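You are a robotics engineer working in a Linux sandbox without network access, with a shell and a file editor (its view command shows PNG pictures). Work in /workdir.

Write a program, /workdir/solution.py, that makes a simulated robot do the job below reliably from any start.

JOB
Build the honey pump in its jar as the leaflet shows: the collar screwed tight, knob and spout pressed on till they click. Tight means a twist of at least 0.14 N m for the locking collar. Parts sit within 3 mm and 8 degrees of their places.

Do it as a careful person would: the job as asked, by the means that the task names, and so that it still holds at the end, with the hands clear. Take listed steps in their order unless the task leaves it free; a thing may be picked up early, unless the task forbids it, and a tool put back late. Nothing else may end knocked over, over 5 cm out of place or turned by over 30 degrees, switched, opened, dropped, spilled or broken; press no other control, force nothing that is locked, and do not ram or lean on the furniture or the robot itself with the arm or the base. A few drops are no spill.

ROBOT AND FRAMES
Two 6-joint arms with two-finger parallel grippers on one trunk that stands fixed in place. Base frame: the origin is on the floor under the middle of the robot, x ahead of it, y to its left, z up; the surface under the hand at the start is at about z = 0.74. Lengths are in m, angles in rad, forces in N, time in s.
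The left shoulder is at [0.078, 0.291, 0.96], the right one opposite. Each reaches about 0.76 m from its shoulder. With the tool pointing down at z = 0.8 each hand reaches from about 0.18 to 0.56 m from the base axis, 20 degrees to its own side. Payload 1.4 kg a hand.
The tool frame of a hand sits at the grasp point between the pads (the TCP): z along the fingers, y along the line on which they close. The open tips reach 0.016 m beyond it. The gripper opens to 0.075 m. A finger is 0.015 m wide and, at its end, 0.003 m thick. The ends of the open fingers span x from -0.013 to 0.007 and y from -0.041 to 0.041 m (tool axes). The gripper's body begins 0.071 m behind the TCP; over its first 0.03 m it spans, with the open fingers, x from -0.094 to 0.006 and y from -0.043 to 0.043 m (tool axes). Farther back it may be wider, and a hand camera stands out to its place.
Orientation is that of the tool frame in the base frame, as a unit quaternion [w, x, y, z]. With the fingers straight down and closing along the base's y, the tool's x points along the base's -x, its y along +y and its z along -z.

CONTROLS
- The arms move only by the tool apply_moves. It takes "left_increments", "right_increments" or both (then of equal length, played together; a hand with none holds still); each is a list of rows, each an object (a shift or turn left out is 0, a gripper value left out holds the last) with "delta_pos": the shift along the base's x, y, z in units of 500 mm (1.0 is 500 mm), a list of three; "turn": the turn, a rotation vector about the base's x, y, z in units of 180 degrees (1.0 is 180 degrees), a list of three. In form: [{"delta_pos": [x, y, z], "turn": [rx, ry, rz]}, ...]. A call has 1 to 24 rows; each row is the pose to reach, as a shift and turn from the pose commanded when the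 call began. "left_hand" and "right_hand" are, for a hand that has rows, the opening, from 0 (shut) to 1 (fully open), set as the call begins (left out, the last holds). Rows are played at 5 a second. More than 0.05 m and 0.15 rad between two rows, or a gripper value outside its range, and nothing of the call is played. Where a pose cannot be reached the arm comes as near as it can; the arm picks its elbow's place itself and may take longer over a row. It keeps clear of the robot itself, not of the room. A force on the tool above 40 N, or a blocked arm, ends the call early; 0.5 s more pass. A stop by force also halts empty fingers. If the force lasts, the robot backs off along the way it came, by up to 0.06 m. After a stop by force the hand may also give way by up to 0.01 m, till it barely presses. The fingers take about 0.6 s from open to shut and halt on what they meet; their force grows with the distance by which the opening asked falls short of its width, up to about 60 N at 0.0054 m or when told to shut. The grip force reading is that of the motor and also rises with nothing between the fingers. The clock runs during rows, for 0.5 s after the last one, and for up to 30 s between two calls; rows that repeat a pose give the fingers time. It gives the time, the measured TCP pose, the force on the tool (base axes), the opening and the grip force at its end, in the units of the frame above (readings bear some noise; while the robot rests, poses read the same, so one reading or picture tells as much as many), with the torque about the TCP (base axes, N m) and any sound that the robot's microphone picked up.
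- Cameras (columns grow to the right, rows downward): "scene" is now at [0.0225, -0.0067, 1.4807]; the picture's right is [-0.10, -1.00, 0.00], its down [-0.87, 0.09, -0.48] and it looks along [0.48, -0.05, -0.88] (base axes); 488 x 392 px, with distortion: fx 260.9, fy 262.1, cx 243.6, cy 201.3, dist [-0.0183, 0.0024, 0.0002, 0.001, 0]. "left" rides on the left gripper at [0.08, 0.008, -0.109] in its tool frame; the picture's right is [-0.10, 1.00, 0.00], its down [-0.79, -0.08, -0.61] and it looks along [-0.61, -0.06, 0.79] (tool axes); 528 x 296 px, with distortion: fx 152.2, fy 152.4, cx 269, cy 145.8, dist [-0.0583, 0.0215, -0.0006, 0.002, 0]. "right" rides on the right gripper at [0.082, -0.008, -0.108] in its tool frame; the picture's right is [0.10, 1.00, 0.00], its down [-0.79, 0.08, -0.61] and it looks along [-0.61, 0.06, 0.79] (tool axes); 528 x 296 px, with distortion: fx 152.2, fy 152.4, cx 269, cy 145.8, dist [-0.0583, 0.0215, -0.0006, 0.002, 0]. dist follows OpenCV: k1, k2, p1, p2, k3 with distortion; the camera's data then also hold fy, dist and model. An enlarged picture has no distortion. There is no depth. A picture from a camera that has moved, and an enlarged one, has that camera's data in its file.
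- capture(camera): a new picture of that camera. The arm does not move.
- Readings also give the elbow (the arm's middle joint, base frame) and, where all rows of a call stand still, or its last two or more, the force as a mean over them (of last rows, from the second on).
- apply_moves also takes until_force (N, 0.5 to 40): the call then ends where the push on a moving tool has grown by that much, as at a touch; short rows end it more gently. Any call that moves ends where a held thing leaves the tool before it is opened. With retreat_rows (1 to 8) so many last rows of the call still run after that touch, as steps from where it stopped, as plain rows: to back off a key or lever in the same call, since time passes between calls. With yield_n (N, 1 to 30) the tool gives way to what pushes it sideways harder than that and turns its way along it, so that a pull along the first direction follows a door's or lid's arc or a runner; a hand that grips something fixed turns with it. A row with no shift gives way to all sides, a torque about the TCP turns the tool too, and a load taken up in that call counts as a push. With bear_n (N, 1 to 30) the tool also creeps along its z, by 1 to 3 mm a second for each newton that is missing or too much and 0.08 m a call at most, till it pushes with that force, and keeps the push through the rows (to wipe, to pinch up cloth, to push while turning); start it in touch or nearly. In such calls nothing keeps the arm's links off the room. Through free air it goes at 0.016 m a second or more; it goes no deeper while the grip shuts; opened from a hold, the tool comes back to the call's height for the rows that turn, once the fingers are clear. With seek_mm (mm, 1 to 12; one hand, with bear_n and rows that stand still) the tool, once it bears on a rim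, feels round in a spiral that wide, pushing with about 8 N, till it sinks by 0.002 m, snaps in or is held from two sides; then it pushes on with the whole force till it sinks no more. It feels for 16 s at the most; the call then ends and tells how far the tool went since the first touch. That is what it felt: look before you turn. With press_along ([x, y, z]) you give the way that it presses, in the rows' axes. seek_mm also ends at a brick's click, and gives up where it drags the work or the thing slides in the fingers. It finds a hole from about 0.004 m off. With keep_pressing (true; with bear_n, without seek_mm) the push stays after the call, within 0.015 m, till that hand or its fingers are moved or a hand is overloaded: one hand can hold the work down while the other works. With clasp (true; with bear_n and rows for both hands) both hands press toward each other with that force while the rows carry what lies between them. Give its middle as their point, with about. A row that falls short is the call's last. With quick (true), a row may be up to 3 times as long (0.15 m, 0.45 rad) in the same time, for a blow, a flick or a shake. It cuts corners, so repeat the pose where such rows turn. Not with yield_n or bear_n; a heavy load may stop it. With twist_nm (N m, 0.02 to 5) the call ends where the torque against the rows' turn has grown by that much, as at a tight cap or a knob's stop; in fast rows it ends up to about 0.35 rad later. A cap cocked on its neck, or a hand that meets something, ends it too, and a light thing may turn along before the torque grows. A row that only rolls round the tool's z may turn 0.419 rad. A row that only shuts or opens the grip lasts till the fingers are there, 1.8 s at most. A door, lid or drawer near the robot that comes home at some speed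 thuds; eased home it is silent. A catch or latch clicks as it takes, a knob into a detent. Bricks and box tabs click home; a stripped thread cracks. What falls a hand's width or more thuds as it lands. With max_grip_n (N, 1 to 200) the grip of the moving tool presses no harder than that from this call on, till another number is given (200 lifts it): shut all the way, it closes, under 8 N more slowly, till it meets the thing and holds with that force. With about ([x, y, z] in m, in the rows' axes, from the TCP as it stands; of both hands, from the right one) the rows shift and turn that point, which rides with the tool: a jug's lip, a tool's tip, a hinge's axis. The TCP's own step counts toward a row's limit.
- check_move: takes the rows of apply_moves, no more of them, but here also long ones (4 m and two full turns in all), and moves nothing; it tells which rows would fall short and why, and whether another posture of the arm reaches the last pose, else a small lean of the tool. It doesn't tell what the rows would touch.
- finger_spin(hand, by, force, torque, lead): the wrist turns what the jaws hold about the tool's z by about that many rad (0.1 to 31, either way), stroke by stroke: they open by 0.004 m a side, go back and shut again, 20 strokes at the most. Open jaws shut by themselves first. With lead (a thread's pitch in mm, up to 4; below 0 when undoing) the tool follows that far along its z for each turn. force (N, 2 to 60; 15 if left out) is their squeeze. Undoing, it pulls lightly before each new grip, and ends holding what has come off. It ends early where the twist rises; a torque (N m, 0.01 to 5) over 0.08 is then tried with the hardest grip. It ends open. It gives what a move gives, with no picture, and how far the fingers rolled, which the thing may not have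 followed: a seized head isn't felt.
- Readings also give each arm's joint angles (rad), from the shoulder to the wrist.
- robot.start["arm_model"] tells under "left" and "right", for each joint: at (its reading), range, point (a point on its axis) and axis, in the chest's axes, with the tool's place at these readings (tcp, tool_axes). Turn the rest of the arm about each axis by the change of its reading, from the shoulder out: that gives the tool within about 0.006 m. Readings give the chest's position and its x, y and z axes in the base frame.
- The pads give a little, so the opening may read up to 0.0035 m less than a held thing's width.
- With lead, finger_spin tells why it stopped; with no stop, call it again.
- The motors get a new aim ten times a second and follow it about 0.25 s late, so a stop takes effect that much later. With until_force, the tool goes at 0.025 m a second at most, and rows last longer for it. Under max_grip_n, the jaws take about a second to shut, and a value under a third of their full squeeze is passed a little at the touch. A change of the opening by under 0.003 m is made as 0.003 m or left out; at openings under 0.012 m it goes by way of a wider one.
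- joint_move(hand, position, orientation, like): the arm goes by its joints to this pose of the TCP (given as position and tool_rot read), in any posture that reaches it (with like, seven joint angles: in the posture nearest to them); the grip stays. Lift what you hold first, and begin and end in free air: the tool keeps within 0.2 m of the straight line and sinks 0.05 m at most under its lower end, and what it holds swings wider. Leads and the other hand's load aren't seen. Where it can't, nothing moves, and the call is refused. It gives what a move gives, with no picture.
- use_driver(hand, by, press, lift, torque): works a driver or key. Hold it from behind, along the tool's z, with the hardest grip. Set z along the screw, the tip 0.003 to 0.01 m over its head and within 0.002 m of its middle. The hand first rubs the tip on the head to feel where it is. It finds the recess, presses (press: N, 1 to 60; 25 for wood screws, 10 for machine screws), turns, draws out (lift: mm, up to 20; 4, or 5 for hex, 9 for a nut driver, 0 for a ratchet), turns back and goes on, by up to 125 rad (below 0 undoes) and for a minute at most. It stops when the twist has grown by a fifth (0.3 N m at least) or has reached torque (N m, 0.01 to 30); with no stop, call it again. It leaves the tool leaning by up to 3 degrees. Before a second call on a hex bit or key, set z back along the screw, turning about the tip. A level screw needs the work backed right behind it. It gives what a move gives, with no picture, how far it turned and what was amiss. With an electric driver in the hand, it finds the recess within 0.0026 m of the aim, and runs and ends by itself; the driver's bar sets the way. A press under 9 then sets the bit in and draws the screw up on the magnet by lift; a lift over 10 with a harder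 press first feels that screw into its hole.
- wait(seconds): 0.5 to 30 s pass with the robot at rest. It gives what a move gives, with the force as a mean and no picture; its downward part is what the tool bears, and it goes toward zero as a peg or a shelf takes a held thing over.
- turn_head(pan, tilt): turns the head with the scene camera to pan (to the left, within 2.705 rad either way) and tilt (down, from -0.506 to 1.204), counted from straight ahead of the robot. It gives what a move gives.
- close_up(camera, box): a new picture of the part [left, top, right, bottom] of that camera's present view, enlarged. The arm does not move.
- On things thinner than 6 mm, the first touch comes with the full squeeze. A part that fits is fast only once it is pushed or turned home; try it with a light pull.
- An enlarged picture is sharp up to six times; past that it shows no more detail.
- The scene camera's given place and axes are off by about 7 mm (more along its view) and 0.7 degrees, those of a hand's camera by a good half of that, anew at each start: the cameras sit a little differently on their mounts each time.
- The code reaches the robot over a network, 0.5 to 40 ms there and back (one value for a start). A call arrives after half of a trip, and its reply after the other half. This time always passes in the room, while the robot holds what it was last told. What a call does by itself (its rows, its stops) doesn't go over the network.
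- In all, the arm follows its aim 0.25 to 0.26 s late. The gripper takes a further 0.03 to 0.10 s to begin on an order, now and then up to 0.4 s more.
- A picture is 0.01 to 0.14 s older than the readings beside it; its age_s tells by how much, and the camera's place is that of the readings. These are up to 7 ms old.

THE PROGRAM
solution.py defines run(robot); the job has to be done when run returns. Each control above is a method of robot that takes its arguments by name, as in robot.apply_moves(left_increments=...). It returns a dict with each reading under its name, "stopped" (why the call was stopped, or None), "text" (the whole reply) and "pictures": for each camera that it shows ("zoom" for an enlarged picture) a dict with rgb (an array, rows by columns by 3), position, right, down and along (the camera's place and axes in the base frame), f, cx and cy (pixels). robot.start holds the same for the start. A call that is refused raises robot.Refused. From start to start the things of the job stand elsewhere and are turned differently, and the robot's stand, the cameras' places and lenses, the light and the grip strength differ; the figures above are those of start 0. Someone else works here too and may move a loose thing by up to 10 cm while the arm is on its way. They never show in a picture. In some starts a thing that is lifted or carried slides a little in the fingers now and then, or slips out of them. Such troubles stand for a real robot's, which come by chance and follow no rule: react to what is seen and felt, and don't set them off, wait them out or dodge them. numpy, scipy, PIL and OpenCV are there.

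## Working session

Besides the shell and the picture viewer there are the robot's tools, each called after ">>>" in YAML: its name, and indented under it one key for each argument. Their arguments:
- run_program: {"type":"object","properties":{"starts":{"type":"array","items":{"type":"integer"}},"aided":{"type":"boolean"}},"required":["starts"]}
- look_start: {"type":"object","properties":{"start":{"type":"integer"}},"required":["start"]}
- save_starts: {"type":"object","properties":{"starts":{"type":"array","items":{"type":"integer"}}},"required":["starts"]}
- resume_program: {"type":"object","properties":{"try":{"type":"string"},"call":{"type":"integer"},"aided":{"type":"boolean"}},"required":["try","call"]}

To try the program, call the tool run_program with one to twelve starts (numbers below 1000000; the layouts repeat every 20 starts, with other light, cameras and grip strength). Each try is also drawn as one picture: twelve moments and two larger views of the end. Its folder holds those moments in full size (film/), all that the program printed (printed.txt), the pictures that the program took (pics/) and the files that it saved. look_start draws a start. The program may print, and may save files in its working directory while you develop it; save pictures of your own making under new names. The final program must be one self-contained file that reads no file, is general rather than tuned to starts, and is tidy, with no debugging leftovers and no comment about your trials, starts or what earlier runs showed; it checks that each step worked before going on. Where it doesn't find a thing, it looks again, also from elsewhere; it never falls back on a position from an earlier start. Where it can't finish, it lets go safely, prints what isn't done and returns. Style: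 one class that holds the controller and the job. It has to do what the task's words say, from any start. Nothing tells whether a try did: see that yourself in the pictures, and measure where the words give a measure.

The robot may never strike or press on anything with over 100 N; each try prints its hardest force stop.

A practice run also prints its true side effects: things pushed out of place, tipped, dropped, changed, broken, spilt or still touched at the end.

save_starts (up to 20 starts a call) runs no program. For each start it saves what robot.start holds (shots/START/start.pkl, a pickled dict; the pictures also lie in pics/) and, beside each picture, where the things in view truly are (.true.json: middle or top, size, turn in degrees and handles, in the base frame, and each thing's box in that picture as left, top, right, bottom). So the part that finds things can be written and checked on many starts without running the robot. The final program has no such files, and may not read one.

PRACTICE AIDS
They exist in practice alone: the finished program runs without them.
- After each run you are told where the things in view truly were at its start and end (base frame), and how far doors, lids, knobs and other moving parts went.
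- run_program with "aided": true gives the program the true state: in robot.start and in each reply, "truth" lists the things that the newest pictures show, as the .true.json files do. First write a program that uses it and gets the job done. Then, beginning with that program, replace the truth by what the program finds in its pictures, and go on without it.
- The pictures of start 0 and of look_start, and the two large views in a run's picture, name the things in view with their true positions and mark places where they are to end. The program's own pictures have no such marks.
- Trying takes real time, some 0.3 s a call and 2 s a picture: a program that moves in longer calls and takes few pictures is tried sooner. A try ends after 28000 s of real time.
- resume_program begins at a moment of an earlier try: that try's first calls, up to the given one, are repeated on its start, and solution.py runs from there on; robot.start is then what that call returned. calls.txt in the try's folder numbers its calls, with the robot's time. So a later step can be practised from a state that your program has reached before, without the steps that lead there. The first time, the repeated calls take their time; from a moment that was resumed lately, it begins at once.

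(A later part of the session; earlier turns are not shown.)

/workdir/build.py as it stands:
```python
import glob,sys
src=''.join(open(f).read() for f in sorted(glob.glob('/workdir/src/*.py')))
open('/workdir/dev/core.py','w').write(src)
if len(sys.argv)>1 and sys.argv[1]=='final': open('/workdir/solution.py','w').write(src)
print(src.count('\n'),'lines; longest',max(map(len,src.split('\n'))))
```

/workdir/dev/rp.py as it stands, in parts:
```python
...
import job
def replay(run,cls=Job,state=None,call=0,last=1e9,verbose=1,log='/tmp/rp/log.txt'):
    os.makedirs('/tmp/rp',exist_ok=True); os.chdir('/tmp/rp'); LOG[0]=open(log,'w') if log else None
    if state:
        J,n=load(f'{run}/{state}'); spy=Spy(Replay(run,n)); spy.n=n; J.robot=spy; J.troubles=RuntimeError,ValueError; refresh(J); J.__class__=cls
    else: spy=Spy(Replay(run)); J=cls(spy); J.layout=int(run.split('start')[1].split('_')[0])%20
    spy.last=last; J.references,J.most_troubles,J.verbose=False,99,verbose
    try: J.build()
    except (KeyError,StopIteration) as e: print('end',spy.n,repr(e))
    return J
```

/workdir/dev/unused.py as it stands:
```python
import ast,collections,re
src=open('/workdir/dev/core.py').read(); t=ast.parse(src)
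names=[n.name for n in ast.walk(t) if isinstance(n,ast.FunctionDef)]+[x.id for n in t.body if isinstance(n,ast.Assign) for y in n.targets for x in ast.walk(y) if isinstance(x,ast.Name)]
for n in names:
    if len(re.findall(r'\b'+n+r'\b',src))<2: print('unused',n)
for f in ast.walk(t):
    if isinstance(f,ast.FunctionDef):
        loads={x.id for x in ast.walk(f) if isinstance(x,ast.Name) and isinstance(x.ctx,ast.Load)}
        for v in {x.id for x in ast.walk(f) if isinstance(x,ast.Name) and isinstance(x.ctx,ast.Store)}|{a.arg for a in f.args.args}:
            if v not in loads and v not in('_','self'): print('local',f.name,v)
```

```bash
cd /workdir; export OMP_NUM_THREADS=1 OPENBLAS_NUM_THREADS=1; for f in runs/06[89]*/log.txt runs/07[0-5]*/log.txt; do awk -v f=$f '/DONE install_plunger/{on=1} on&&/plan lid/{p=$4" "$5" "$6" w"$8$9} on&&/grasp/{g=$0; sub(/.*->/,"",g)} on&&/measure lid/&&!m{m=$0; sub(/.*slip/,"",m); sub(/at.*/,"",m)} on&&/set_down/{print f,"  SETDOWN",p,g,m; m=""} on&&/put lid/{print f,$4,$6,$8,$9,$11,g,m; exit}' $f; done | sed 's/runs\///; s/\/log.txt//' | cut -c1-170
```

```text
068_start1000 right 52 91 26.0 1.3  [11.9 11.2] 60N  [-0.6 -0.5 -1.   0.2 -0.1  0.3] 
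068_start1002   SETDOWN right [11.34 1.27] w9.5tilt  [11.5 11.2] 60N  [ 0.6 -0.2 -1.9  0.5 -0.3  0.1] 
068_start1002 right 60 0 20.0 3.1  [49.7 49.3] 57N  [-0.2  0.6  0.8 -0.1 -0.2 -0.5] 
068_start1003 right 15 -0 26.0 2.3  [49.8 49. ] 58N  [ 0.2  0.1 -1.  -0.1  0.3 -0.4] 
068_start147 right 37 90 26.0 1.2  [11.7 11.2] 50N  [-1.   0.2  0.6  0.1 -0.6  0.2] 
068_start148 right 23 1 20.0 2.2  [49.8 49.3] 50N  [-0.7 -0.4 -1.7  0.1 -0.2  0.2] 
068_start149   SETDOWN right [10.05 0.9 ww9.5  [11.7 11.4] 50N  [-1.1 -0.  -0.9  0.3 -0.4  0.2] 
068_start149 right 23 0 20.0 2.4  [49.8 49.3] 47N  [-0.4  0.1 -0.5  0.3 -0.1 -0.1] 
068_start150 right 54 2 14.0 3.4  [53.6 52.6 51.6] 46N  [-3.2  0.3  5.   1.5  0.7  4.3] 
068_start152   SETDOWN right [9.19 0.56] w48.8tilt  [49.7 49.3] 57N  [-1.9 -0.9  0.4 -0.1 -0.7 -0. ] 
068_start152   SETDOWN right [4.02 1.56] w9.5tilt  [11.9 11.2] 60N  [-0.9  0.4 -0.2  0.3 -0.5  0.3] 
068_start152 right 52 90 26.0 1.9  [11.9 11.2] 58N  [-1.  -1.3 -0.8 -0.2 -0.3 -0.1] 
068_start154   SETDOWN right [16.92 0.92] w9.5tilt  [12.  11.2] 53N  [-2.  -0.   0.3  0.2 -0.6  0.1] 
068_start154   SETDOWN left [10.87 1.04] w9.5tilt  [11.6 11.2] 55N  [ 0.2 -0.1 -1.9 -0.5 -0.3 -0. ] 
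068_start154 left 60 0 20.0 2.5  [49.8 49.2] 51N  [-2.   0.2 -0.3 -0.1 -0.5  0.4] 
068_start156   SETDOWN right [10.16 1.04] w9.5tilt  [11.6 11.2] 51N  [-0.5  0.3 -1.1  0.   0.1  0.1] 
068_start156 right 30 -0 14.0 2.7  [49.8 49.2] 48N  [-0.   0.4 -0.6  0.1  0.1  0.5] 
068_start157   SETDOWN right [23.13 1.14] w9.5tilt  [11.7 11.2] 53N  [-1.5  0.2  0.3  0.4 -0.4  0. ] 
068_start157   SETDOWN right [19.83 0.76] w48.8tilt  [49.9 49.4] 50N  [-1.4  0.   0.6 -0.8 -0.3 -0.6] 
068_start157   SETDOWN right [14.76 1.08] w9.5tilt  [11.7 11.2] 53N  [-0.6  0.2 -0.7  0.1 -0.2  0.4] 
068_start157 right 53 0 20.0 4.0  [49.7 49.1] 50N  [-0.9  0.1  0.4  0.2  0.1  1.1] 
068_start3005   SETDOWN right [10.17 0.8 ww48.8  [49.8 49.3] 55N  [-1.6  0.5 -1.9  0.2 -0.1  0.7] 
068_start3005   SETDOWN right [10.17 0.8 ww48.8  [49.8 49.3] 55N  [ 1.   0.   0.7  0.4 -5.4 -0.3] 
068_start3005 left 52 0 20.0 2.6  [50.  49.1] 54N  [-0.8  0.   0.6 -0.2 -0.5 -0.3] 
070_start200 right 30 92 26.0 1.6  [11.9 11.2] 60N  [-2.2  0.5 -1.1  0.5  0.4 -0.1] 
070_start201   SETDOWN right [11.69 0.94] w48.8tilt  [49.9 49.4] 51N  [-0.1 -0.3 -1.  -0.3 -0.5  0.3] 
070_start201 right 45 0 20.0 2.8  [49.9 49.1] 52N  [-1.3  0.3  0.6  0.3  0.1 -0.2] 
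070_start204 right 30 -1 20.0 2.2  [49.9 49.3] 50N  [-0.5  0.1 -0.7 -0.3 -0.3 -0.1] 
070_start206   SETDOWN right [10.21 0.77] w9.5tilt  [11.9 11.4] 51N  [-1.   0.6 -0.8  0.6  0.1  0.3] 
070_start206 right 44 -0 26.0 2.5  [49.8 49.2] 51N  [-1.1 -0.3 -0.5 -0.5 -0.5  0.2] 
070_start208 right 23 0 20.0 2.3  [49.9 49.3] 50N  [-0.5 -0.3 -2.3 -0.  -0.2  0.6] 
070_start211 right 23 1 20.0 2.1  [49.9 49.3] 54N  [-1.   0.5 -0.8 -0.1 -0.1 -0.4] 
070_start213 right 22 -2 14.0 2.5  [49.8 49.2] 47N  [-0.2 -0.3 -0.8 -0.6 -0.1  1. ] 
070_start214   SETDOWN right [23.67 0.91] w9.5tilt  [11.8 11.5] 54N  [-0.5 -0.1  0.   0.1 -0.2 -0. ] 
070_start214   SETDOWN left [18.22 1.04] w9.5tilt  [11.8 11.5] 52N  [ 2.6 -0.1 -3.1 -0.7 -0.4 -0.2] 
070_start214 left 52 1 20.0 3.7  [50.  49.2] 52N  [-1.6 -0.2  0.4  0.1 -0.1  0.1] 
070_start215   SETDOWN right [16.79 0.93] w9.5tilt  [11.5 11.2] 55N  [ 3.2  0.2 -3.9  0.  -0.4  0. ] 
070_start215   SETDOWN left [11.09 1.45] w9.5tilt  [11.8 11.2] 55N  [-1.3  0.1  1.5 -0.3 -0.2 -0.4] 
070_start215 left 82 -90 26.0 3.1  [11.8 11.2] 54N  [-0.5 -0.  -0.9 -0.5 -0.4  0.2] 
070_start217   SETDOWN right [21.8 1.06] w9.5tilt  [11.7 11.2] 53N  [-0.9 -0.3 -1.1  0.1 -0.4 -0.1] 
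070_start217   SETDOWN right [18.28 0.76] w48.8tilt  [49.7 49.3] 50N  [-2.5 -0.   0.6 -0.2 -0.5 -0.7] 
070_start217   SETDOWN right [13.48 1.06] w9.5tilt  [11.7 11.2] 53N  [-0.5 -0.1 -0.9 -0.   0.   0.3] 
070_start217 right 53 1 20.0 2.9  [49.5 49.3] 52N  [-0.7 -0.  -0.   0.7  0.2  1.3] 
070_start218 right 44 0 20.0 3.7  [49.8 49.2] 51N  [-2.1  0.6  0.3  0.1 -1.5 -0.2] 
070_start219   SETDOWN right [8.62 0.59] w48.8tilt  [49.9 49.3] 53N  [-1.3 -0.1 -0.3 -0.3 -0.4 -0.4] 
070_start219 right 45 90 26.0 1.2  [11.8 11.2] 55N  [-0.2  0.2 -0.6  0.3 -0.5  0.2] 
071_start302   SETDOWN right [11.36 1.24] w9.5tilt  [12.  11.1] 60N  [-0.6  0.2 -0.3  0.3 -0.2  0.2] 
071_start302 left 74 -90 26.0 3.5  [12.  11.4] 60N  [-1.5  0.2  0.6 -0.  -0.4 -0.2] 
071_start303 right 15 1 20.0 2.4  [50.  49.3] 56N  [ 0.2  0.2 -1.4  0.   0.2 -1. ] 
071_start305   SETDOWN right [10.26 0.81] w48.8tilt  [50.  49.4] 55N  [-1.5  0.6 -0.7  0.2 -0.7 -0.3] 
071_start305   SETDOWN right [10.2 0.75] w48.8tilt  [49.7 49.1] 54N  [-0.   0.4 -1.4 -0.2 -0.8 -0.6] 
071_start305 left 52 -0 14.0 2.8  [50.  49.4] 54N  [-0.2 -0.3  0.  -0.4 -0.5 -0.5] 
071_start306   SETDOWN right [10.31 0.77] w9.5tilt  [11.5 11.2] 53N  [-0.9  0.7 -0.5  1.  -0.1 -0.1] 
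071_start306 right 45 -0 26.0 2.5  [49.7 49. ] 50N  [-1.  -0.2 -0.4 -0.2 -0.6  0.2] 
071_start307 right 37 91 26.0 1.3  [11.7 11.4] 50N  [-2.1  0.5 -0.2  0.2 -0.3  0.1] 
071_start308 right 44 -0 14.0 3.1  [49.9 49.5] 50N  [ 0.  -1.3 -1.2 -0.2 -0.9  1.1] 
071_start309   SETDOWN right [10. 0.91] w9.5tilt  [11.7 11.4] 50N  [-0.9  0.1 -1.4  0.4 -0.3  0.3] 
071_start309 right 23 1 26.0 2.2  [49.9 49.1] 47N  [ 0.1  0.3 -0.6  0.3  0.   0.2] 
071_start310   SETDOWN right [9.35 4.2 ww48.8  [51.5 50.7] 50N  [-3.1  0.2  5.3  3.3 -6.4  3.1] 
071_start310 left 75 -90 26.0 1.9  [11.8 11.2] 51N  [ 0.  -0.4 -0.  -0.1 -0.5 -0.2] 
071_start312   SETDOWN right [9.03 0.56] w48.8tilt  [50.  49.1] 55N  [-1.2 -0.8  0.3  0.  -0.4 -0. ] 
071_start312 right 52 90 26.0 2.0  [11.6 11.1] 60N  [-0.9  0.2  0.4 -0.1 -0.5 -0. ] 
071_start314   SETDOWN right [17.13 0.93] w9.5tilt  [12.  11.3] 55N  [-0.9  0.4 -0.3 -0.2 -0.6  0.2] 
071_start314   SETDOWN left [11.07 1.05] w9.5tilt  [12.  11.3] 52N  [ 2.1 -0.1 -2.8 -0.2 -0.3  0.2] 
071_start314 left 60 -0 20.0 2.4  [50.  49.1] 51N  [-1.8 -0.9 -0.  -0.3 -0.5 -0.1] 
071_start315   SETDOWN right [16.39 0.92] w9.5tilt  [11.9 11.3] 54N  [ 1.3 -0.1 -1.6 -0.1 -0.4 -0.2] 
071_start315   SETDOWN left [10.73 1.44] w9.5tilt  [11.6 11.3] 55N  [-0.9  0.8 -1.1 -0.8 -0.2 -0.5] 
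071_start315 left 75 -90 26.0 3.4  [11.9 11.3] 55N  [-0.6  0.1 -2.2 -0.  -0.3  0.4] 
071_start316   SETDOWN right [10.22 1.04] w9.5tilt  [11.8 11.2] 51N  [-0.8  0.3 -0.9  0.5  0.1  0.4] 
071_start316 right 30 0 20.0 2.3  [49.6 49. ] 48N  [-0.6 -0.  -0.5  0.   0.1  0.3] 
072_start400 right 30 1 20.0 2.5  [49.9 49.1] 55N  [-0.6  0.3 -0.5  0.5 -0.2  0.1] 
072_start401   SETDOWN right [12.85 1.19] w9.5tilt  [12.  11.3] 54N  [ 0.9  0.3 -0.6  0.4  0.   0.1] 
072_start401   SETDOWN right [13.43 1.24] w48.8tilt  [49.9 49.2] 52N  [-0.4 -0.2 -1.7 -0.  -0.6 -0.4] 
072_start401 right 45 0 20.0 3.0  [49.9 49.2] 51N  [-0.8  0.1  0.5 -0.1 -0.3 -0.2] 
072_start403 right 15 0 20.0 2.3  [49.8 49.3] 58N  [ 0.1  0.3 -1.7  0.1  0.2 -0.7] 
072_start404 right 30 1 20.0 2.2  [50.  49.1] 50N  [-0.8  0.1 -1.   0.2 -0.3 -0.1] 
072_start405   SETDOWN right [10.52 0.81] w48.8tilt  [49.9 49.3] 54N  [-0.1  0.6 -1.7 -0.2 -0.6 -0.8] 
072_start405 left 53 -0 20.0 2.5  [49.7 49.1] 56N  [-0.5 -0.3 -0.4  0.3 -0.3  0.4] 
072_start411 right 23 -1 20.0 1.9  [49.8 49.2] 54N  [-1.3 -0.1 -0.7 -0.4 -0.1 -0. ] 
072_start413 right 30 -0 20.0 2.4  [49.8 49.2] 47N  [-0.4 -0.2 -1.1 -0.6 -0.3 -0.1] 
072_start416   SETDOWN right [12.74 1.73] w9.5tilt  [11.8 11.5] 51N  [-0.2 -0.4 -1.7 -0.1 -0.3  0.1] 
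072_start416 right 60 91 26.0 2.3  [12.  11.3] 48N  [ 0.6 -0.2 -1.2  0.2 -0.3  0.1] 
072_start417   SETDOWN right [23.16 1.07] w9.5tilt  [11.9 11.3] 51N  [-2.  -0.1 -0.3  0.4 -0.2 -0.1] 
072_start417   SETDOWN right [19.8 0.76] w48.8tilt  [49.9 49.3] 51N  [-1.4  0.1  0.7 -0.2 -0.3 -0.3] 
072_start417   SETDOWN right [14.93 1.08] w9.5tilt  [11.9 11.3] 51N  [-1.3  0.  -0.3 -0.   0.1  0.4] 
072_start417   SETDOWN right [6.48 1.04] w48.8tilt  [49.9 49.1] 50N  [-1.1  0.2  0.2  0.3 -0.   0.6] 
072_start417 right 52 0 20.0 6.0  [49.9 49.1] 50N  [-1.6 -0.  -0.2  0.4 -0.2  0.2] 
072_start418 right 45 -0 20.0 3.1  [49.9 49.1] 52N  [-1.2 -0.  -0.3 -0.1 -0.5 -0.2] 
072_start419   SETDOWN right [8.62 0.59] w48.8tilt  [49.8 49.2] 54N  [-1.  -0.4 -0.2 -0.5 -0.4 -0.4] 
072_start419 right 45 91 26.0 1.3  [11.9 11.2] 55N  [-0.7 -0.1  0.4  0.2 -0.4  0. ] 
075_start2005   SETDOWN right [10.4 0.81] w48.8tilt  [49.9 49.3] 56N  [-1.6  0.4 -0.5  0.1 -0.3 -0.1] 
075_start2005 left 53 -0 14.0 3.3  [49.9 49.3] 54N  [-0.   0.2 -0.   0.2 -0.2  0.1] 
```

```bash
cd /workdir; export OMP_NUM_THREADS=1 OPENBLAS_NUM_THREADS=1; cd dev; (timeout 500 python3 dummy.py 17 12 > /tmp/d0.txt 2>&1 &) ; timeout 500 python3 dummy.py 5 14 2>&1 | tail -4; sleep 20; tail -4 /tmp/d0.txt; grep -c TROUBLE /tmp/dummy{5,14,17,12}.txt; python3 unused.py; cd ..; python3 build.py final; cp solution.py old/final_d.py; diff old/final_c.py old/final_d.py
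```

```text
The pump is built.
5 real 56 sim 572 mem 192
The pump is built.
14 real 62 sim 590 mem 192
The pump is built.
17 real 36 sim 664 mem 203
The pump is built.
12 real 40 sim 588 mem 206
/tmp/dummy5.txt:0
/tmp/dummy14.txt:0
/tmp/dummy17.txt:0
/tmp/dummy12.txt:0
unused __init__
2247 lines; longest 120
1697a1698,1703
>     def obstacles(self, *left_out):
>         """What a plan has to keep clear of. The parts on the pump's body give way, and count as in their places."""
>         fitted = [part for part in self.parts[1:] if part.done and part.chain]
>         return (self.standing(*left_out, *fitted)
>                 + [thing(part.name, part.shape, node(self.rest_pose(part))) for part in fitted])
> 
1703c1709
<         costs = self.hold_costs(arm, frames, grips, self.standing(part), lift, RELEASE)
---
>         costs = self.hold_costs(arm, frames, grips, self.obstacles(part), lift, RELEASE)
1757c1763
<         costs = np.array([self.hold_costs(arm, frames, ways, self.standing(), 0, RELEASE) for arm in self.arms])
---
>         costs = np.array([self.hold_costs(arm, frames, ways, self.obstacles(), 0, RELEASE) for arm in self.arms])
1770c1776
<         frames, things = placed(part.chain) @ part.symmetries, self.standing(part)
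---
>         frames, things = placed(part.chain) @ part.symmetries, self.obstacles(part)
```

>>> run_program:
  starts: [2012,2013,2014,2015,2016,2017,2018,2019,2020,2021,2022,2023]

```text
start 2012: the program ran to its end; ended at 1132 s after 882 calls; force stops 0; side effects: none; picture: runs/076_start2012/film.png
truly, at the start (base frame, m): pump body middle [0.614, 0.206, 0.81], turned 62.0 degrees; valve ball middle [0.39, 0.17, 0.768], turned -90.0 degrees; valve ball middle [0.39, 0.08, 0.768], turned -90.0 degrees; pump spring middle [0.53, 0.178, 0.781], turned -1.0 degrees; pump plunger middle [0.487, 0.202, 0.796], turned 0.0 degrees; jar lid middle [0.585, -0.2, 0.768], turned 93.0 degrees; portion ring middle [0.417, -0.325, 0.745], turned -124.0 degrees; locking collar middle [0.328, -0.127, 0.761], turned -162.0 degrees; pump knob middle [0.497, -0.289, 0.766], turned -74.0 degrees; pump spout middle [0.324, -0.257, 0.759], turned -151.0 degrees; honey jar middle [0.515, -0.035, 0.799], turned -90.0 degrees; pump board middle [0.485, -0.035, 0.77], turned -90.0 degrees; green staff t-shirt middle [0.5, -0.455, 0.784], its own corners (two of the hem, then the upper outer ends) [[0.404, -0.473, 0.742], [0.515, -0.439, 0.741], [0.406, -0.553, 0.749], [0.424, -0.393, 0.741]], the middle of its top edge [0.606, -0.485, 0.746], 12% lying open
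truly, at the end (base frame, m): pump body middle [0.516, -0.035, 0.814], turned -90.0 degrees; pump plunger middle [0.516, -0.015, 0.879], turned -40.0 degrees; jar lid middle [0.516, -0.034, 0.858], turned -90.0 degrees; portion ring middle [0.517, -0.015, 0.88], turned -16.0 degrees; locking collar middle [0.516, -0.015, 0.861], turned -89.0 degrees; pump knob middle [0.516, -0.015, 0.924], turned -57.0 degrees; pump spout middle [0.479, -0.06, 0.876], turned -91.0 degrees; green staff t-shirt middle [0.5, -0.455, 0.784], its own corners (two of the hem, then the upper outer ends) [[0.404, -0.473, 0.742], [0.515, -0.439, 0.741], [0.406, -0.553, 0.749], [0.424, -0.393, 0.741]], the middle of its top edge [0.606, -0.485, 0.746], 12% lying open
The pump is built.

start 2013: the program ran to its end; ended at 1493 s after 1125 calls; force stops 0; side effects: none; picture: runs/076_start2013/film.png
truly, at the start (base frame, m): pump body middle [0.696, 0.119, 0.759], turned 126.0 degrees; valve ball middle [0.39, 0.02, 0.768], turned -90.0 degrees; valve ball middle [0.39, -0.07, 0.768], turned -90.0 degrees; pump spring middle [0.498, -0.05, 0.781], turned 58.0 degrees; pump plunger middle [0.421, 0.057, 0.796], turned 142.0 degrees; jar lid middle [0.585, -0.374, 0.768], turned 179.0 degrees; portion ring middle [0.483, -0.464, 0.752], turned -63.0 degrees; locking collar middle [0.451, -0.338, 0.767], turned -125.0 degrees; pump knob middle [0.329, -0.128, 0.759], turned -45.0 degrees; pump spout middle [0.328, -0.207, 0.754], turned -173.0 degrees; green staff t-shirt middle [0.5, -0.605, 0.784], its own corners (two of the hem, then the upper outer ends) [[0.404, -0.623, 0.742], [0.515, -0.589, 0.741], [0.406, -0.703, 0.749], [0.424, -0.543, 0.741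]], the middle of its top edge [0.606, -0.635, 0.746], 12% lying open; honey jar middle [0.515, -0.185, 0.799], turned -90.0 degrees; pump board middle [0.485, -0.185, 0.77], turned -90.0 degrees
truly, at the end (base frame, m): pump body middle [0.516, -0.184, 0.814], turned -91.0 degrees; pump plunger middle [0.516, -0.164, 0.879], turned 108.0 degrees; jar lid middle [0.516, -0.184, 0.858], turned -90.0 degrees; portion ring middle [0.516, -0.165, 0.88], turned 6.0 degrees; locking collar middle [0.516, -0.164, 0.861], turned -99.0 degrees; pump knob middle [0.516, -0.164, 0.924], turned -120.0 degrees; pump spout middle [0.478, -0.21, 0.876], turned -90.0 degrees; green staff t-shirt middle [0.5, -0.605, 0.784], its own corners (two of the hem, then the upper outer ends) [[0.404, -0.623, 0.742], [0.515, -0.589, 0.741], [0.406, -0.703, 0.749], [0.424, -0.543, 0.741]], the middle of its top edge [0.606, -0.635, 0.746], 12% lying open
Trouble: the body slipped out of the fingers.
Trouble: the spring slipped out of the fingers.
Trouble: the right hand has met something.
Trouble: the spout slipped out of the fingers.
The pump is built.

start 2014: the program ran to its end; ended at 1446 s after 1052 calls; force stops 0; side effects: none; picture: runs/076_start2014/film.png
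truly, at the start (base frame, m): pump body middle [0.647, 0.329, 0.81], turned -139.0 degrees; valve ball middle [0.44, 0.27, 0.768], turned -90.0 degrees; valve ball middle [0.44, 0.18, 0.768], turned -90.0 degrees; pump spring middle [0.414, 0.307, 0.781], turned -57.0 degrees; pump plunger middle [0.573, 0.183, 0.796], turned 18.0 degrees; jar lid middle [0.642, -0.11, 0.768], turned 166.0 degrees; portion ring middle [0.38, 0.155, 0.745], turned 117.0 degrees; locking collar middle [0.514, -0.221, 0.761], turned -12.0 degrees; pump knob middle [0.438, -0.252, 0.752], turned 171.0 degrees; pump spout middle [0.382, -0.058, 0.755], turned 180.0 degrees; green staff t-shirt middle [0.55, -0.355, 0.784], its own corners (two of the hem, then the upper outer ends) [[0.454, -0.373, 0.742], [0.565, -0.339, 0.741], [0.456, -0.453, 0.749], [0.474, -0.293, 0.741]], the middle of its top edge [0.656, -0.385, 0.746], 12% lying open; honey jar middle [0.565, 0.065, 0.799], turned -90.0 degrees; pump board middle [0.535, 0.065, 0.77], turned -90.0 degrees; folded green t-shirt middle [0.555, -0.694, 0.769], turned -89.0 degrees
truly, at the end (base frame, m): pump body middle [0.565, 0.066, 0.814], turned -91.0 degrees; pump plunger middle [0.566, 0.086, 0.879], turned 19.0 degrees; jar lid middle [0.566, 0.066, 0.858], turned -91.0 degrees; portion ring middle [0.566, 0.086, 0.88], turned 101.0 degrees; locking collar middle [0.566, 0.086, 0.861], turned 62.0 degrees; pump knob middle [0.566, 0.086, 0.924], turned -129.0 degrees; pump spout middle [0.528, 0.041, 0.876], turned -92.0 degrees; green staff t-shirt middle [0.55, -0.355, 0.784], its own corners (two of the hem, then the upper outer ends) [[0.454, -0.373, 0.742], [0.565, -0.339, 0.741], [0.456, -0.453, 0.749], [0.474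, -0.294, 0.741]], the middle of its top edge [0.656, -0.386, 0.746], 12% lying open; folded green t-shirt middle [0.555, -0.694, 0.769], turned -89.0 degrees
Trouble: the knob was not where it had been.
The pump is built.

start 2015: the program ran to its end; ended at 1098 s after 850 calls; force stops 0; side effects: none; picture: runs/076_start2015/film.png
truly, at the start (base frame, m): pump body middle [0.619, 0.184, 0.81], turned -91.0 degrees; valve ball middle [0.44, 0.22, 0.768], turned -90.0 degrees; valve ball middle [0.44, 0.13, 0.768], turned -90.0 degrees; pump spring middle [0.559, 0.273, 0.781], turned -29.0 degrees; pump plunger middle [0.384, 0.3, 0.782], turned 86.0 degrees; jar lid middle [0.658, -0.201, 0.768], turned -4.0 degrees; portion ring middle [0.386, 0.094, 0.752], turned -114.0 degrees; locking collar middle [0.379, 0.016, 0.761], turned -47.0 degrees; pump knob middle [0.494, -0.145, 0.766], turned -116.0 degrees; pump spout middle [0.435, -0.234, 0.765], turned -90.0 degrees; pump board middle [0.535, 0.015, 0.77], turned -90.0 degrees; honey jar middle [0.565, 0.015, 0.799], turned -90.0 degrees
truly, at the end (base frame, m): pump body middle [0.565, 0.015, 0.814], turned -92.0 degrees; pump plunger middle [0.565, 0.036, 0.879], turned 0.0 degrees; jar lid middle [0.565, 0.016, 0.858], turned -91.0 degrees; portion ring middle [0.565, 0.035, 0.88], turned -46.0 degrees; locking collar middle [0.566, 0.035, 0.861], turned 34.0 degrees; pump knob middle [0.565, 0.036, 0.924], turned -125.0 degrees; pump spout middle [0.527, -0.009, 0.876], turned -93.0 degrees; green staff t-shirt middle [0.55, -0.405, 0.784], its own corners (two of the hem, then the upper outer ends) [[0.455, -0.422, 0.742], [0.565, -0.389, 0.741], [0.456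, -0.503, 0.749], [0.474, -0.343, 0.741]], the middle of its top edge [0.656, -0.435, 0.746], 12% lying open
The pump is built.

start 2016: the program ran to its end; ended at 1196 s after 893 calls; force stops 0; side effects: none; picture: runs/076_start2016/film.png
truly, at the start (base frame, m): pump body middle [0.613, 0.13, 0.81], turned 167.0 degrees; valve ball middle [0.39, 0.07, 0.768], turned -90.0 degrees; valve ball middle [0.39, -0.02, 0.768], turned -90.0 degrees; pump spring middle [0.669, -0.027, 0.751], turned 100.0 degrees; pump plunger middle [0.592, 0.069, 0.796], turned 7.0 degrees; jar lid middle [0.555, -0.336, 0.768], turned 72.0 degrees; portion ring middle [0.391, -0.421, 0.751], turned 24.0 degrees; locking collar middle [0.349, -0.172, 0.767], turned -13.0 degrees; pump knob middle [0.434, -0.249, 0.766], turned -118.0 degrees; pump spout middle [0.35, -0.332, 0.758], turned 160.0 degrees; honey jar middle [0.515, -0.135, 0.799], turned -90.0 degrees; pump board middle [0.485, -0.135, 0.77], turned -90.0 degrees; green staff t-shirt middle [0.5, -0.555, 0.784], its own corners (two of the hem, then the upper outer ends) [[0.404, -0.573, 0.742], [0.515, -0.539, 0.741], [0.406, -0.653, 0.749], [0.424, -0.493, 0.741]], the middle of its top edge [0.606, -0.585, 0.746], 12% lying open
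truly, at the end (base frame, m): pump body middle [0.515, -0.135, 0.814], turned -92.0 degrees; pump plunger middle [0.516, -0.115, 0.879], turned 0.0 degrees; jar lid middle [0.515, -0.134, 0.858], turned -91.0 degrees; portion ring middle [0.516, -0.115, 0.88], turned 81.0 degrees; locking collar middle [0.516, -0.115, 0.861], turned -48.0 degrees; pump knob middle [0.516, -0.115, 0.924], turned -166.0 degrees; pump spout middle [0.477, -0.159, 0.876], turned -93.0 degrees; green staff t-shirt middle [0.5, -0.555, 0.784], its own corners (two of the hem, then the upper outer ends) [[0.404, -0.573, 0.742], [0.515, -0.539, 0.741], [0.406, -0.653, 0.749], [0.424, -0.493, 0.741]], the middle of its top edge [0.606, -0.585, 0.746], 12% lying open
Trouble: the right hand has met something.
The pump is built.

start 2017: the program ran to its end; ended at 1489 s after 1084 calls; force stops 0; side effects: none; picture: runs/076_start2017/film.png
truly, at the start (base frame, m): pump body middle [0.635, 0.134, 0.81], turned -19.0 degrees; valve ball middle [0.49, 0.12, 0.768], turned -90.0 degrees; valve ball middle [0.49, 0.03, 0.768], turned -90.0 degrees; pump spring middle [0.507, 0.088, 0.781], turned -6.0 degrees; pump plunger middle [0.431, 0.158, 0.782], turned -89.0 degrees; jar lid middle [0.68, -0.29, 0.768], turned 137.0 degrees; portion ring middle [0.502, -0.236, 0.759], turned 96.0 degrees; pump knob middle [0.472, -0.036, 0.766], turned -31.0 degrees; pump spout middle [0.41, -0.193, 0.75], turned 171.0 degrees; pump board middle [0.585, -0.085, 0.77], turned -90.0 degrees; honey jar middle [0.615, -0.085, 0.799], turned -90.0 degrees
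truly, at the end (base frame, m): pump body middle [0.616, -0.084, 0.814], turned -91.0 degrees; pump plunger middle [0.616, -0.064, 0.879], turned -128.0 degrees; jar lid middle [0.616, -0.085, 0.858], turned -91.0 degrees; portion ring middle [0.616, -0.064, 0.88], turned 135.0 degrees; locking collar middle [0.616, -0.064, 0.861], turned -144.0 degrees; pump knob middle [0.616, -0.064, 0.924], turned -63.0 degrees; pump spout middle [0.578, -0.109, 0.876], turned -91.0 degrees; green staff t-shirt middle [0.6, -0.505, 0.784], its own corners (two of the hem, then the upper outer ends) [[0.504, -0.523, 0.742], [0.615, -0.489, 0.741], [0.506, -0.603, 0.749], [0.524, -0.443, 0.741]], the middle of its top edge [0.706, -0.535, 0.746], 12% lying open
The pump is built.

start 2018: the program ran to its end; ended at 1334 s after 982 calls; force stops 0; side effects: none; picture: runs/076_start2018/film.png
truly, at the start (base frame, m): pump body middle [0.649, 0.037, 0.805], turned -39.0 degrees; valve ball middle [0.39, 0.12, 0.768], turned -90.0 degrees; valve ball middle [0.39, 0.03, 0.768], turned -90.0 degrees; pump spring middle [0.445, 0.018, 0.781], turned 131.0 degrees; pump plunger middle [0.55, 0.165, 0.796], turned -133.0 degrees; jar lid middle [0.55, -0.26, 0.768], turned -90.0 degrees; portion ring middle [0.446, -0.368, 0.745], turned -30.0 degrees; locking collar middle [0.391, -0.191, 0.767], turned 175.0 degrees; pump knob middle [0.638, -0.233, 0.76], turned 26.0 degrees; pump spout middle [0.419, -0.245, 0.766], turned -77.0 degrees; honey jar middle [0.515, -0.085, 0.799], turned -90.0 degrees; pump board middle [0.485, -0.085, 0.77], turned -90.0 degrees; green staff t-shirt middle [0.5, -0.505, 0.784], its own corners (two of the hem,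 then the upper outer ends) [[0.404, -0.523, 0.742], [0.515, -0.489, 0.741], [0.406, -0.603, 0.749], [0.424, -0.443, 0.741]], the middle of its top edge [0.606, -0.535, 0.746], 12% lying open
truly, at the end (base frame, m): pump body middle [0.515, -0.085, 0.814], turned -91.0 degrees; pump plunger middle [0.516, -0.064, 0.879], turned -161.0 degrees; jar lid middle [0.515, -0.084, 0.858], turned -90.0 degrees; portion ring middle [0.516, -0.064, 0.88], turned 23.0 degrees; locking collar middle [0.516, -0.065, 0.861], turned 136.0 degrees; pump knob middle [0.516, -0.064, 0.924], turned 13.0 degrees; pump spout middle [0.478, -0.109, 0.876], turned -92.0 degrees; green staff t-shirt middle [0.5, -0.505, 0.784], its own corners (two of the hem, then the upper outer ends) [[0.404, -0.523, 0.742], [0.515, -0.489, 0.741], [0.406, -0.603, 0.749], [0.424, -0.443, 0.741]], the middle of its top edge [0.606, -0.535, 0.746], 12% lying open
Trouble: the spring slipped out of the fingers.
Trouble: the right hand has met something.
The pump is built.

start 2019: the program ran to its end; ended at 1107 s after 854 calls; force stops 0; side effects: none; picture: runs/076_start2019/film.png
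truly, at the start (base frame, m): pump body middle [0.485, 0.168, 0.81], turned -36.0 degrees; valve ball middle [0.34, 0.22, 0.768], turned -90.0 degrees; valve ball middle [0.34, 0.13, 0.768], turned -90.0 degrees; pump spring middle [0.486, 0.272, 0.781], turned 169.0 degrees; pump plunger middle [0.429, 0.28, 0.796], turned 175.0 degrees; jar lid middle [0.573, -0.182, 0.768], turned 103.0 degrees; portion ring middle [0.266, 0.098, 0.745], turned 13.0 degrees; locking collar middle [0.445, -0.174, 0.767], turned -63.0 degrees; pump knob middle [0.286, -0.254, 0.76], turned -73.0 degrees; pump spout middle [0.319, 0.03, 0.757], turned 111.0 degrees; honey jar middle [0.465, 0.015, 0.799], turned -90.0 degrees; pump board middle [0.435, 0.015, 0.77], turned -90.0 degrees; green staff t-shirt middle [0.45, -0.405, 0.784], its own corners (two of the hem, then the upper outer ends) [[0.355, -0.422, 0.742], [0.465, -0.389, 0.741], [0.356, -0.503, 0.749], [0.374, -0.343, 0.741]], the middle of its top edge [0.556, -0.435, 0.746], 12% lying open
truly, at the end (base frame, m): pump body middle [0.465, 0.015, 0.814], turned -91.0 degrees; pump plunger middle [0.465, 0.035, 0.879], turned 132.0 degrees; jar lid middle [0.466, 0.016, 0.858], turned -91.0 degrees; portion ring middle [0.465, 0.034, 0.88], turned 78.0 degrees; locking collar middle [0.466, 0.035, 0.861], turned -75.0 degrees; pump knob middle [0.465, 0.035, 0.924], turned -167.0 degrees; pump spout middle [0.428, -0.01, 0.876], turned -92.0 degrees; green staff t-shirt middle [0.45, -0.405, 0.784], its own corners (two of the hem, then the upper outer ends) [[0.355, -0.422, 0.742], [0.465, -0.389, 0.741], [0.356, -0.503, 0.749], [0.374, -0.343, 0.741]], the middle of its top edge [0.556, -0.435, 0.746], 12%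 lying open; folded green t-shirt middle [0.455, -0.744, 0.769], turned -89.0 degrees; folded green t-shirt middle [0.461, -0.752, 0.749], turned -91.0 degrees
The pump is built.

start 2020: the program ran to its end; ended at 1273 s after 935 calls; force stops 0; side effects: none; picture: runs/076_start2020/film.png
truly, at the start (base frame, m): pump body middle [0.565, 0.084, 0.81], turned 104.0 degrees; valve ball middle [0.34, 0.17, 0.768], turned -90.0 degrees; valve ball middle [0.34, 0.08, 0.768], turned -90.0 degrees; pump spring middle [0.398, 0.25, 0.767], turned -44.0 degrees; pump plunger middle [0.459, 0.147, 0.796], turned -19.0 degrees; jar lid middle [0.53, -0.26, 0.768], turned -83.0 degrees; portion ring middle [0.316, -0.119, 0.759], turned 73.0 degrees; locking collar middle [0.426, -0.319, 0.761], turned 44.0 degrees; pump knob middle [0.573, -0.069, 0.766], turned 153.0 degrees; pump spout middle [0.281, 0.003, 0.757], turned 167.0 degrees; honey jar middle [0.465, -0.035, 0.799], turned -90.0 degrees; pump board middle [0.435, -0.035, 0.77], turned -90.0 degrees
truly, at the end (base frame, m): pump body middle [0.465, -0.034, 0.814], turned -90.0 degrees; pump plunger middle [0.465, -0.013, 0.879], turned -39.0 degrees; jar lid middle [0.466, -0.034, 0.858], turned -90.0 degrees; portion ring middle [0.465, -0.014, 0.88], turned 41.0 degrees; locking collar middle [0.465, -0.014, 0.861], turned 149.0 degrees; pump knob middle [0.465, -0.013, 0.924], turned 149.0 degrees; pump spout middle [0.429, -0.059, 0.876], turned -91.0 degrees; green staff t-shirt middle [0.45, -0.455, 0.784], its own corners (two of the hem, then the upper outer ends) [[0.354, -0.473, 0.742], [0.465, -0.439, 0.741], [0.356, -0.553, 0.749], [0.374, -0.393, 0.741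]], the middle of its top edge [0.556, -0.485, 0.746], 12% lying open; folded green t-shirt middle [0.455, -0.794, 0.769], turned -89.0 degrees
Trouble: the fingers missed the part.
Trouble: the spout has not clicked.
The pump is built.

start 2021: the program ran to its end; ended at 1259 s after 909 calls; force stops 0; side effects: none; picture: runs/076_start2021/film.png
truly, at the start (base frame, m): pump body middle [0.669, 0.083, 0.81], turned 71.0 degrees; valve ball middle [0.44, 0.12, 0.768], turned -90.0 degrees; valve ball middle [0.44, 0.03, 0.768], turned -90.0 degrees; pump spring middle [0.477, 0.053, 0.781], turned 20.0 degrees; pump plunger middle [0.496, 0.197, 0.782], turned 69.0 degrees; jar lid middle [0.547, -0.312, 0.768], turned 93.0 degrees; portion ring middle [0.381, -0.305, 0.745], turned 59.0 degrees; locking collar middle [0.45, -0.331, 0.767], turned -20.0 degrees; pump knob middle [0.385, -0.04, 0.761], turned -153.0 degrees; pump spout middle [0.392, -0.21, 0.766], turned 19.0 degrees; green staff t-shirt middle [0.55, -0.505, 0.784], its own corners (two of the hem, then the upper outer ends) [[0.454, -0.523, 0.742], [0.565, -0.489, 0.741], [0.456, -0.603, 0.749], [0.474, -0.443, 0.741]], the middle of its top edge [0.656, -0.535, 0.746], 12% lying open
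truly, at the end (base frame, m): pump body middle [0.565, -0.085, 0.814], turned -92.0 degrees; pump plunger middle [0.566, -0.064, 0.879], turned 51.0 degrees; jar lid middle [0.565, -0.084, 0.858], turned -90.0 degrees; portion ring middle [0.566, -0.064, 0.88], turned 102.0 degrees; locking collar middle [0.566, -0.065, 0.861], turned 82.0 degrees; pump knob middle [0.566, -0.064, 0.924], turned 113.0 degrees; pump spout middle [0.527, -0.109, 0.876], turned -93.0 degrees; green staff t-shirt middle [0.55, -0.505, 0.784], its own corners (two of the hem, then the upper outer ends) [[0.454, -0.523, 0.742], [0.565, -0.489, 0.741], [0.456, -0.603, 0.749], [0.474, -0.443, 0.741]], the middle of its top edge [0.656, -0.535, 0.746], 12% lying open
Trouble: the knob was not where it had been.
The pump is built.

start 2022: the program ran to its end; ended at 1313 s after 928 calls; force stops 0; side effects: none; picture: runs/076_start2022/film.png
truly, at the start (base frame, m): pump body middle [0.559, 0.221, 0.81], turned -114.0 degrees; valve ball middle [0.44, 0.22, 0.768], turned -90.0 degrees; valve ball middle [0.44, 0.13, 0.768], turned -90.0 degrees; pump spring middle [0.705, 0.209, 0.751], turned -91.0 degrees; pump plunger middle [0.403, 0.265, 0.796], turned -58.0 degrees; jar lid middle [0.639, -0.198, 0.768], turned -26.0 degrees; portion ring middle [0.524, -0.216, 0.759], turned -84.0 degrees; locking collar middle [0.705, -0.007, 0.753], turned -107.0 degrees; pump knob middle [0.385, 0.033, 0.761], turned -26.0 degrees; pump spout middle [0.471, 0.006, 0.766], turned 18.0 degrees; green staff t-shirt middle [0.55, -0.405, 0.784], its own corners (two of the hem, then the upper outer ends) [[0.454, -0.423, 0.742], [0.565, -0.389, 0.741], [0.456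, -0.503, 0.749], [0.474, -0.343, 0.741]], the middle of its top edge [0.656, -0.435, 0.746], 12% lying open; honey jar middle [0.565, 0.015, 0.799], turned -90.0 degrees; pump board middle [0.535, 0.015, 0.77], turned -90.0 degrees
truly, at the end (base frame, m): pump body middle [0.565, 0.014, 0.814], turned -92.0 degrees; pump plunger middle [0.565, 0.034, 0.879], turned -134.0 degrees; jar lid middle [0.566, 0.015, 0.858], turned -92.0 degrees; portion ring middle [0.565, 0.034, 0.88], turned -43.0 degrees; locking collar middle [0.565, 0.034, 0.861], turned -100.0 degrees; pump knob middle [0.565, 0.034, 0.924], turned 79.0 degrees; pump spout middle [0.527, -0.01, 0.876], turned -92.0 degrees; green staff t-shirt middle [0.55, -0.405, 0.784], its own corners (two of the hem, then the upper outer ends) [[0.454, -0.423, 0.742], [0.565, -0.389, 0.741], [0.456, -0.503, 0.749], [0.474, -0.343, 0.741]], the middle of its top edge [0.656, -0.435, 0.746], 12% lying open
The pump is built.

start 2023: the program ran to its end; ended at 1235 s after 897 calls; force stops 0; side effects: none; picture: runs/076_start2023/film.png
truly, at the start (base frame, m): pump body middle [0.421, 0.097, 0.81], turned -10.0 degrees; valve ball middle [0.29, 0.12, 0.768], turned -90.0 degrees; valve ball middle [0.29, 0.03, 0.768], turned -90.0 degrees; pump spring middle [0.538, 0.128, 0.767], turned -32.0 degrees; pump plunger middle [0.451, 0.179, 0.796], turned -64.0 degrees; jar lid middle [0.492, -0.3, 0.768], turned 6.0 degrees; portion ring middle [0.336, -0.082, 0.759], turned -25.0 degrees; locking collar middle [0.228, -0.26, 0.761], turned -5.0 degrees; pump knob middle [0.367, -0.341, 0.766], turned 110.0 degrees; pump spout middle [0.238, -0.356, 0.752], turned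 -119.0 degrees; honey jar middle [0.415, -0.085, 0.799], turned -90.0 degrees; pump board middle [0.385, -0.085, 0.77], turned -90.0 degrees; green staff t-shirt middle [0.4, -0.505, 0.784], its own corners (two of the hem, then the upper outer ends) [[0.304, -0.523, 0.742], [0.415, -0.489, 0.741], [0.306, -0.603, 0.749], [0.324, -0.443, 0.741]], the middle of its top edge [0.506, -0.535, 0.746], 12% lying open
truly, at the end (base frame, m): pump body middle [0.415, -0.085, 0.814], turned -91.0 degrees; pump plunger middle [0.416, -0.065, 0.879], turned -101.0 degrees; jar lid middle [0.416, -0.084, 0.858], turned -91.0 degrees; portion ring middle [0.416, -0.065, 0.88], turned 141.0 degrees; locking collar middle [0.416, -0.065, 0.861], turned 157.0 degrees; pump knob middle [0.416, -0.065, 0.924], turned 157.0 degrees; pump spout middle [0.378, -0.11, 0.876], turned -92.0 degrees; green staff t-shirt middle [0.4, -0.505, 0.784], its own corners (two of the hem, then the upper outer ends) [[0.304, -0.523, 0.742], [0.415, -0.489, 0.741], [0.306, -0.603, 0.749], [0.324, -0.443, 0.741]], the middle of its top edge [0.506, -0.535, 0.746], 12% lying open
Trouble: the left hand has met something.
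The pump is built.
```

```bash
cd /workdir; cmp solution.py old/final_d.py && echo same
```

```text
same
```

View /workdir/runs/076_start2020/film.png

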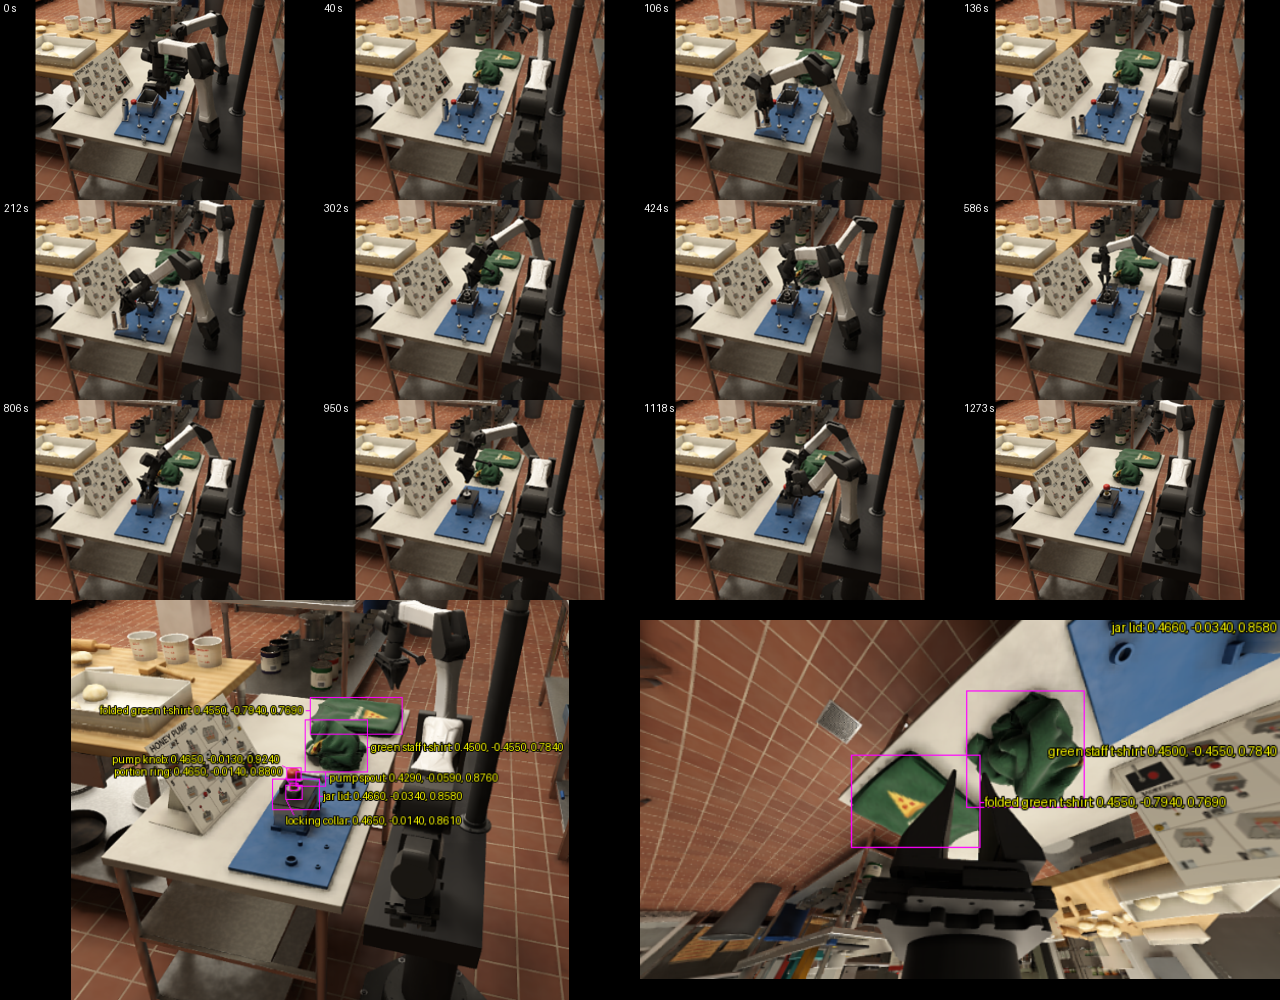

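>>> run_program:
  starts: [2025]

```text
start 2025: the program ran to its end; ended at 1393 s after 1036 calls; force stops 0; side effects: none; picture: runs/077_start2025/film.png
truly, at the start (base frame, m): pump body middle [0.618, 0.223, 0.81], turned 170.0 degrees; valve ball middle [0.44, 0.27, 0.768], turned -90.0 degrees; valve ball middle [0.44, 0.18, 0.768], turned -90.0 degrees; pump spring middle [0.691, 0.233, 0.767], turned 13.0 degrees; pump plunger middle [0.467, 0.233, 0.796], turned -36.0 degrees; jar lid middle [0.6, -0.11, 0.768], turned -90.0 degrees; portion ring middle [0.47, -0.222, 0.745], turned -41.0 degrees; locking collar middle [0.386, -0.206, 0.76], turned -30.0 degrees; pump knob middle [0.407, 0.131, 0.766], turned -49.0 degrees; pump spout middle [0.475, -0.106, 0.766], turned -57.0 degrees; honey jar middle [0.565, 0.065, 0.799], turned -90.0 degrees; pump board middle [0.535, 0.065, 0.77], turned -90.0 degrees
truly, at the end (base frame, m): pump body middle [0.566, 0.064, 0.814], turned -91.0 degrees; pump plunger middle [0.566, 0.084, 0.879], turned -33.0 degrees; jar lid middle [0.566, 0.065, 0.858], turned -91.0 degrees; portion ring middle [0.566, 0.084, 0.88], turned -11.0 degrees; locking collar middle [0.566, 0.084, 0.861], turned 26.0 degrees; pump knob middle [0.566, 0.084, 0.924], turned -41.0 degrees; pump spout middle [0.528, 0.041, 0.876], turned -93.0 degrees; green staff t-shirt middle [0.55, -0.355, 0.784], its own corners (two of the hem, then the upper outer ends) [[0.454, -0.373, 0.742], [0.565, -0.339, 0.741], [0.456, -0.453, 0.749], [0.474, -0.293, 0.741]], the middle of its top edge [0.656, -0.385, 0.746], 12% lying open; folded green t-shirt middle [0.555, -0.694, 0.769], turned -89.0 degrees
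The pump is built.
```

```bash
cd /workdir; cmp solution.py old/final_d.py && echo same; grep -c "^class " solution.py; grep -n "open(\|pickle\|truth\|/workdir" solution.py; awk 'length>120' solution.py | wc -l
```

```text
same
1
0
```

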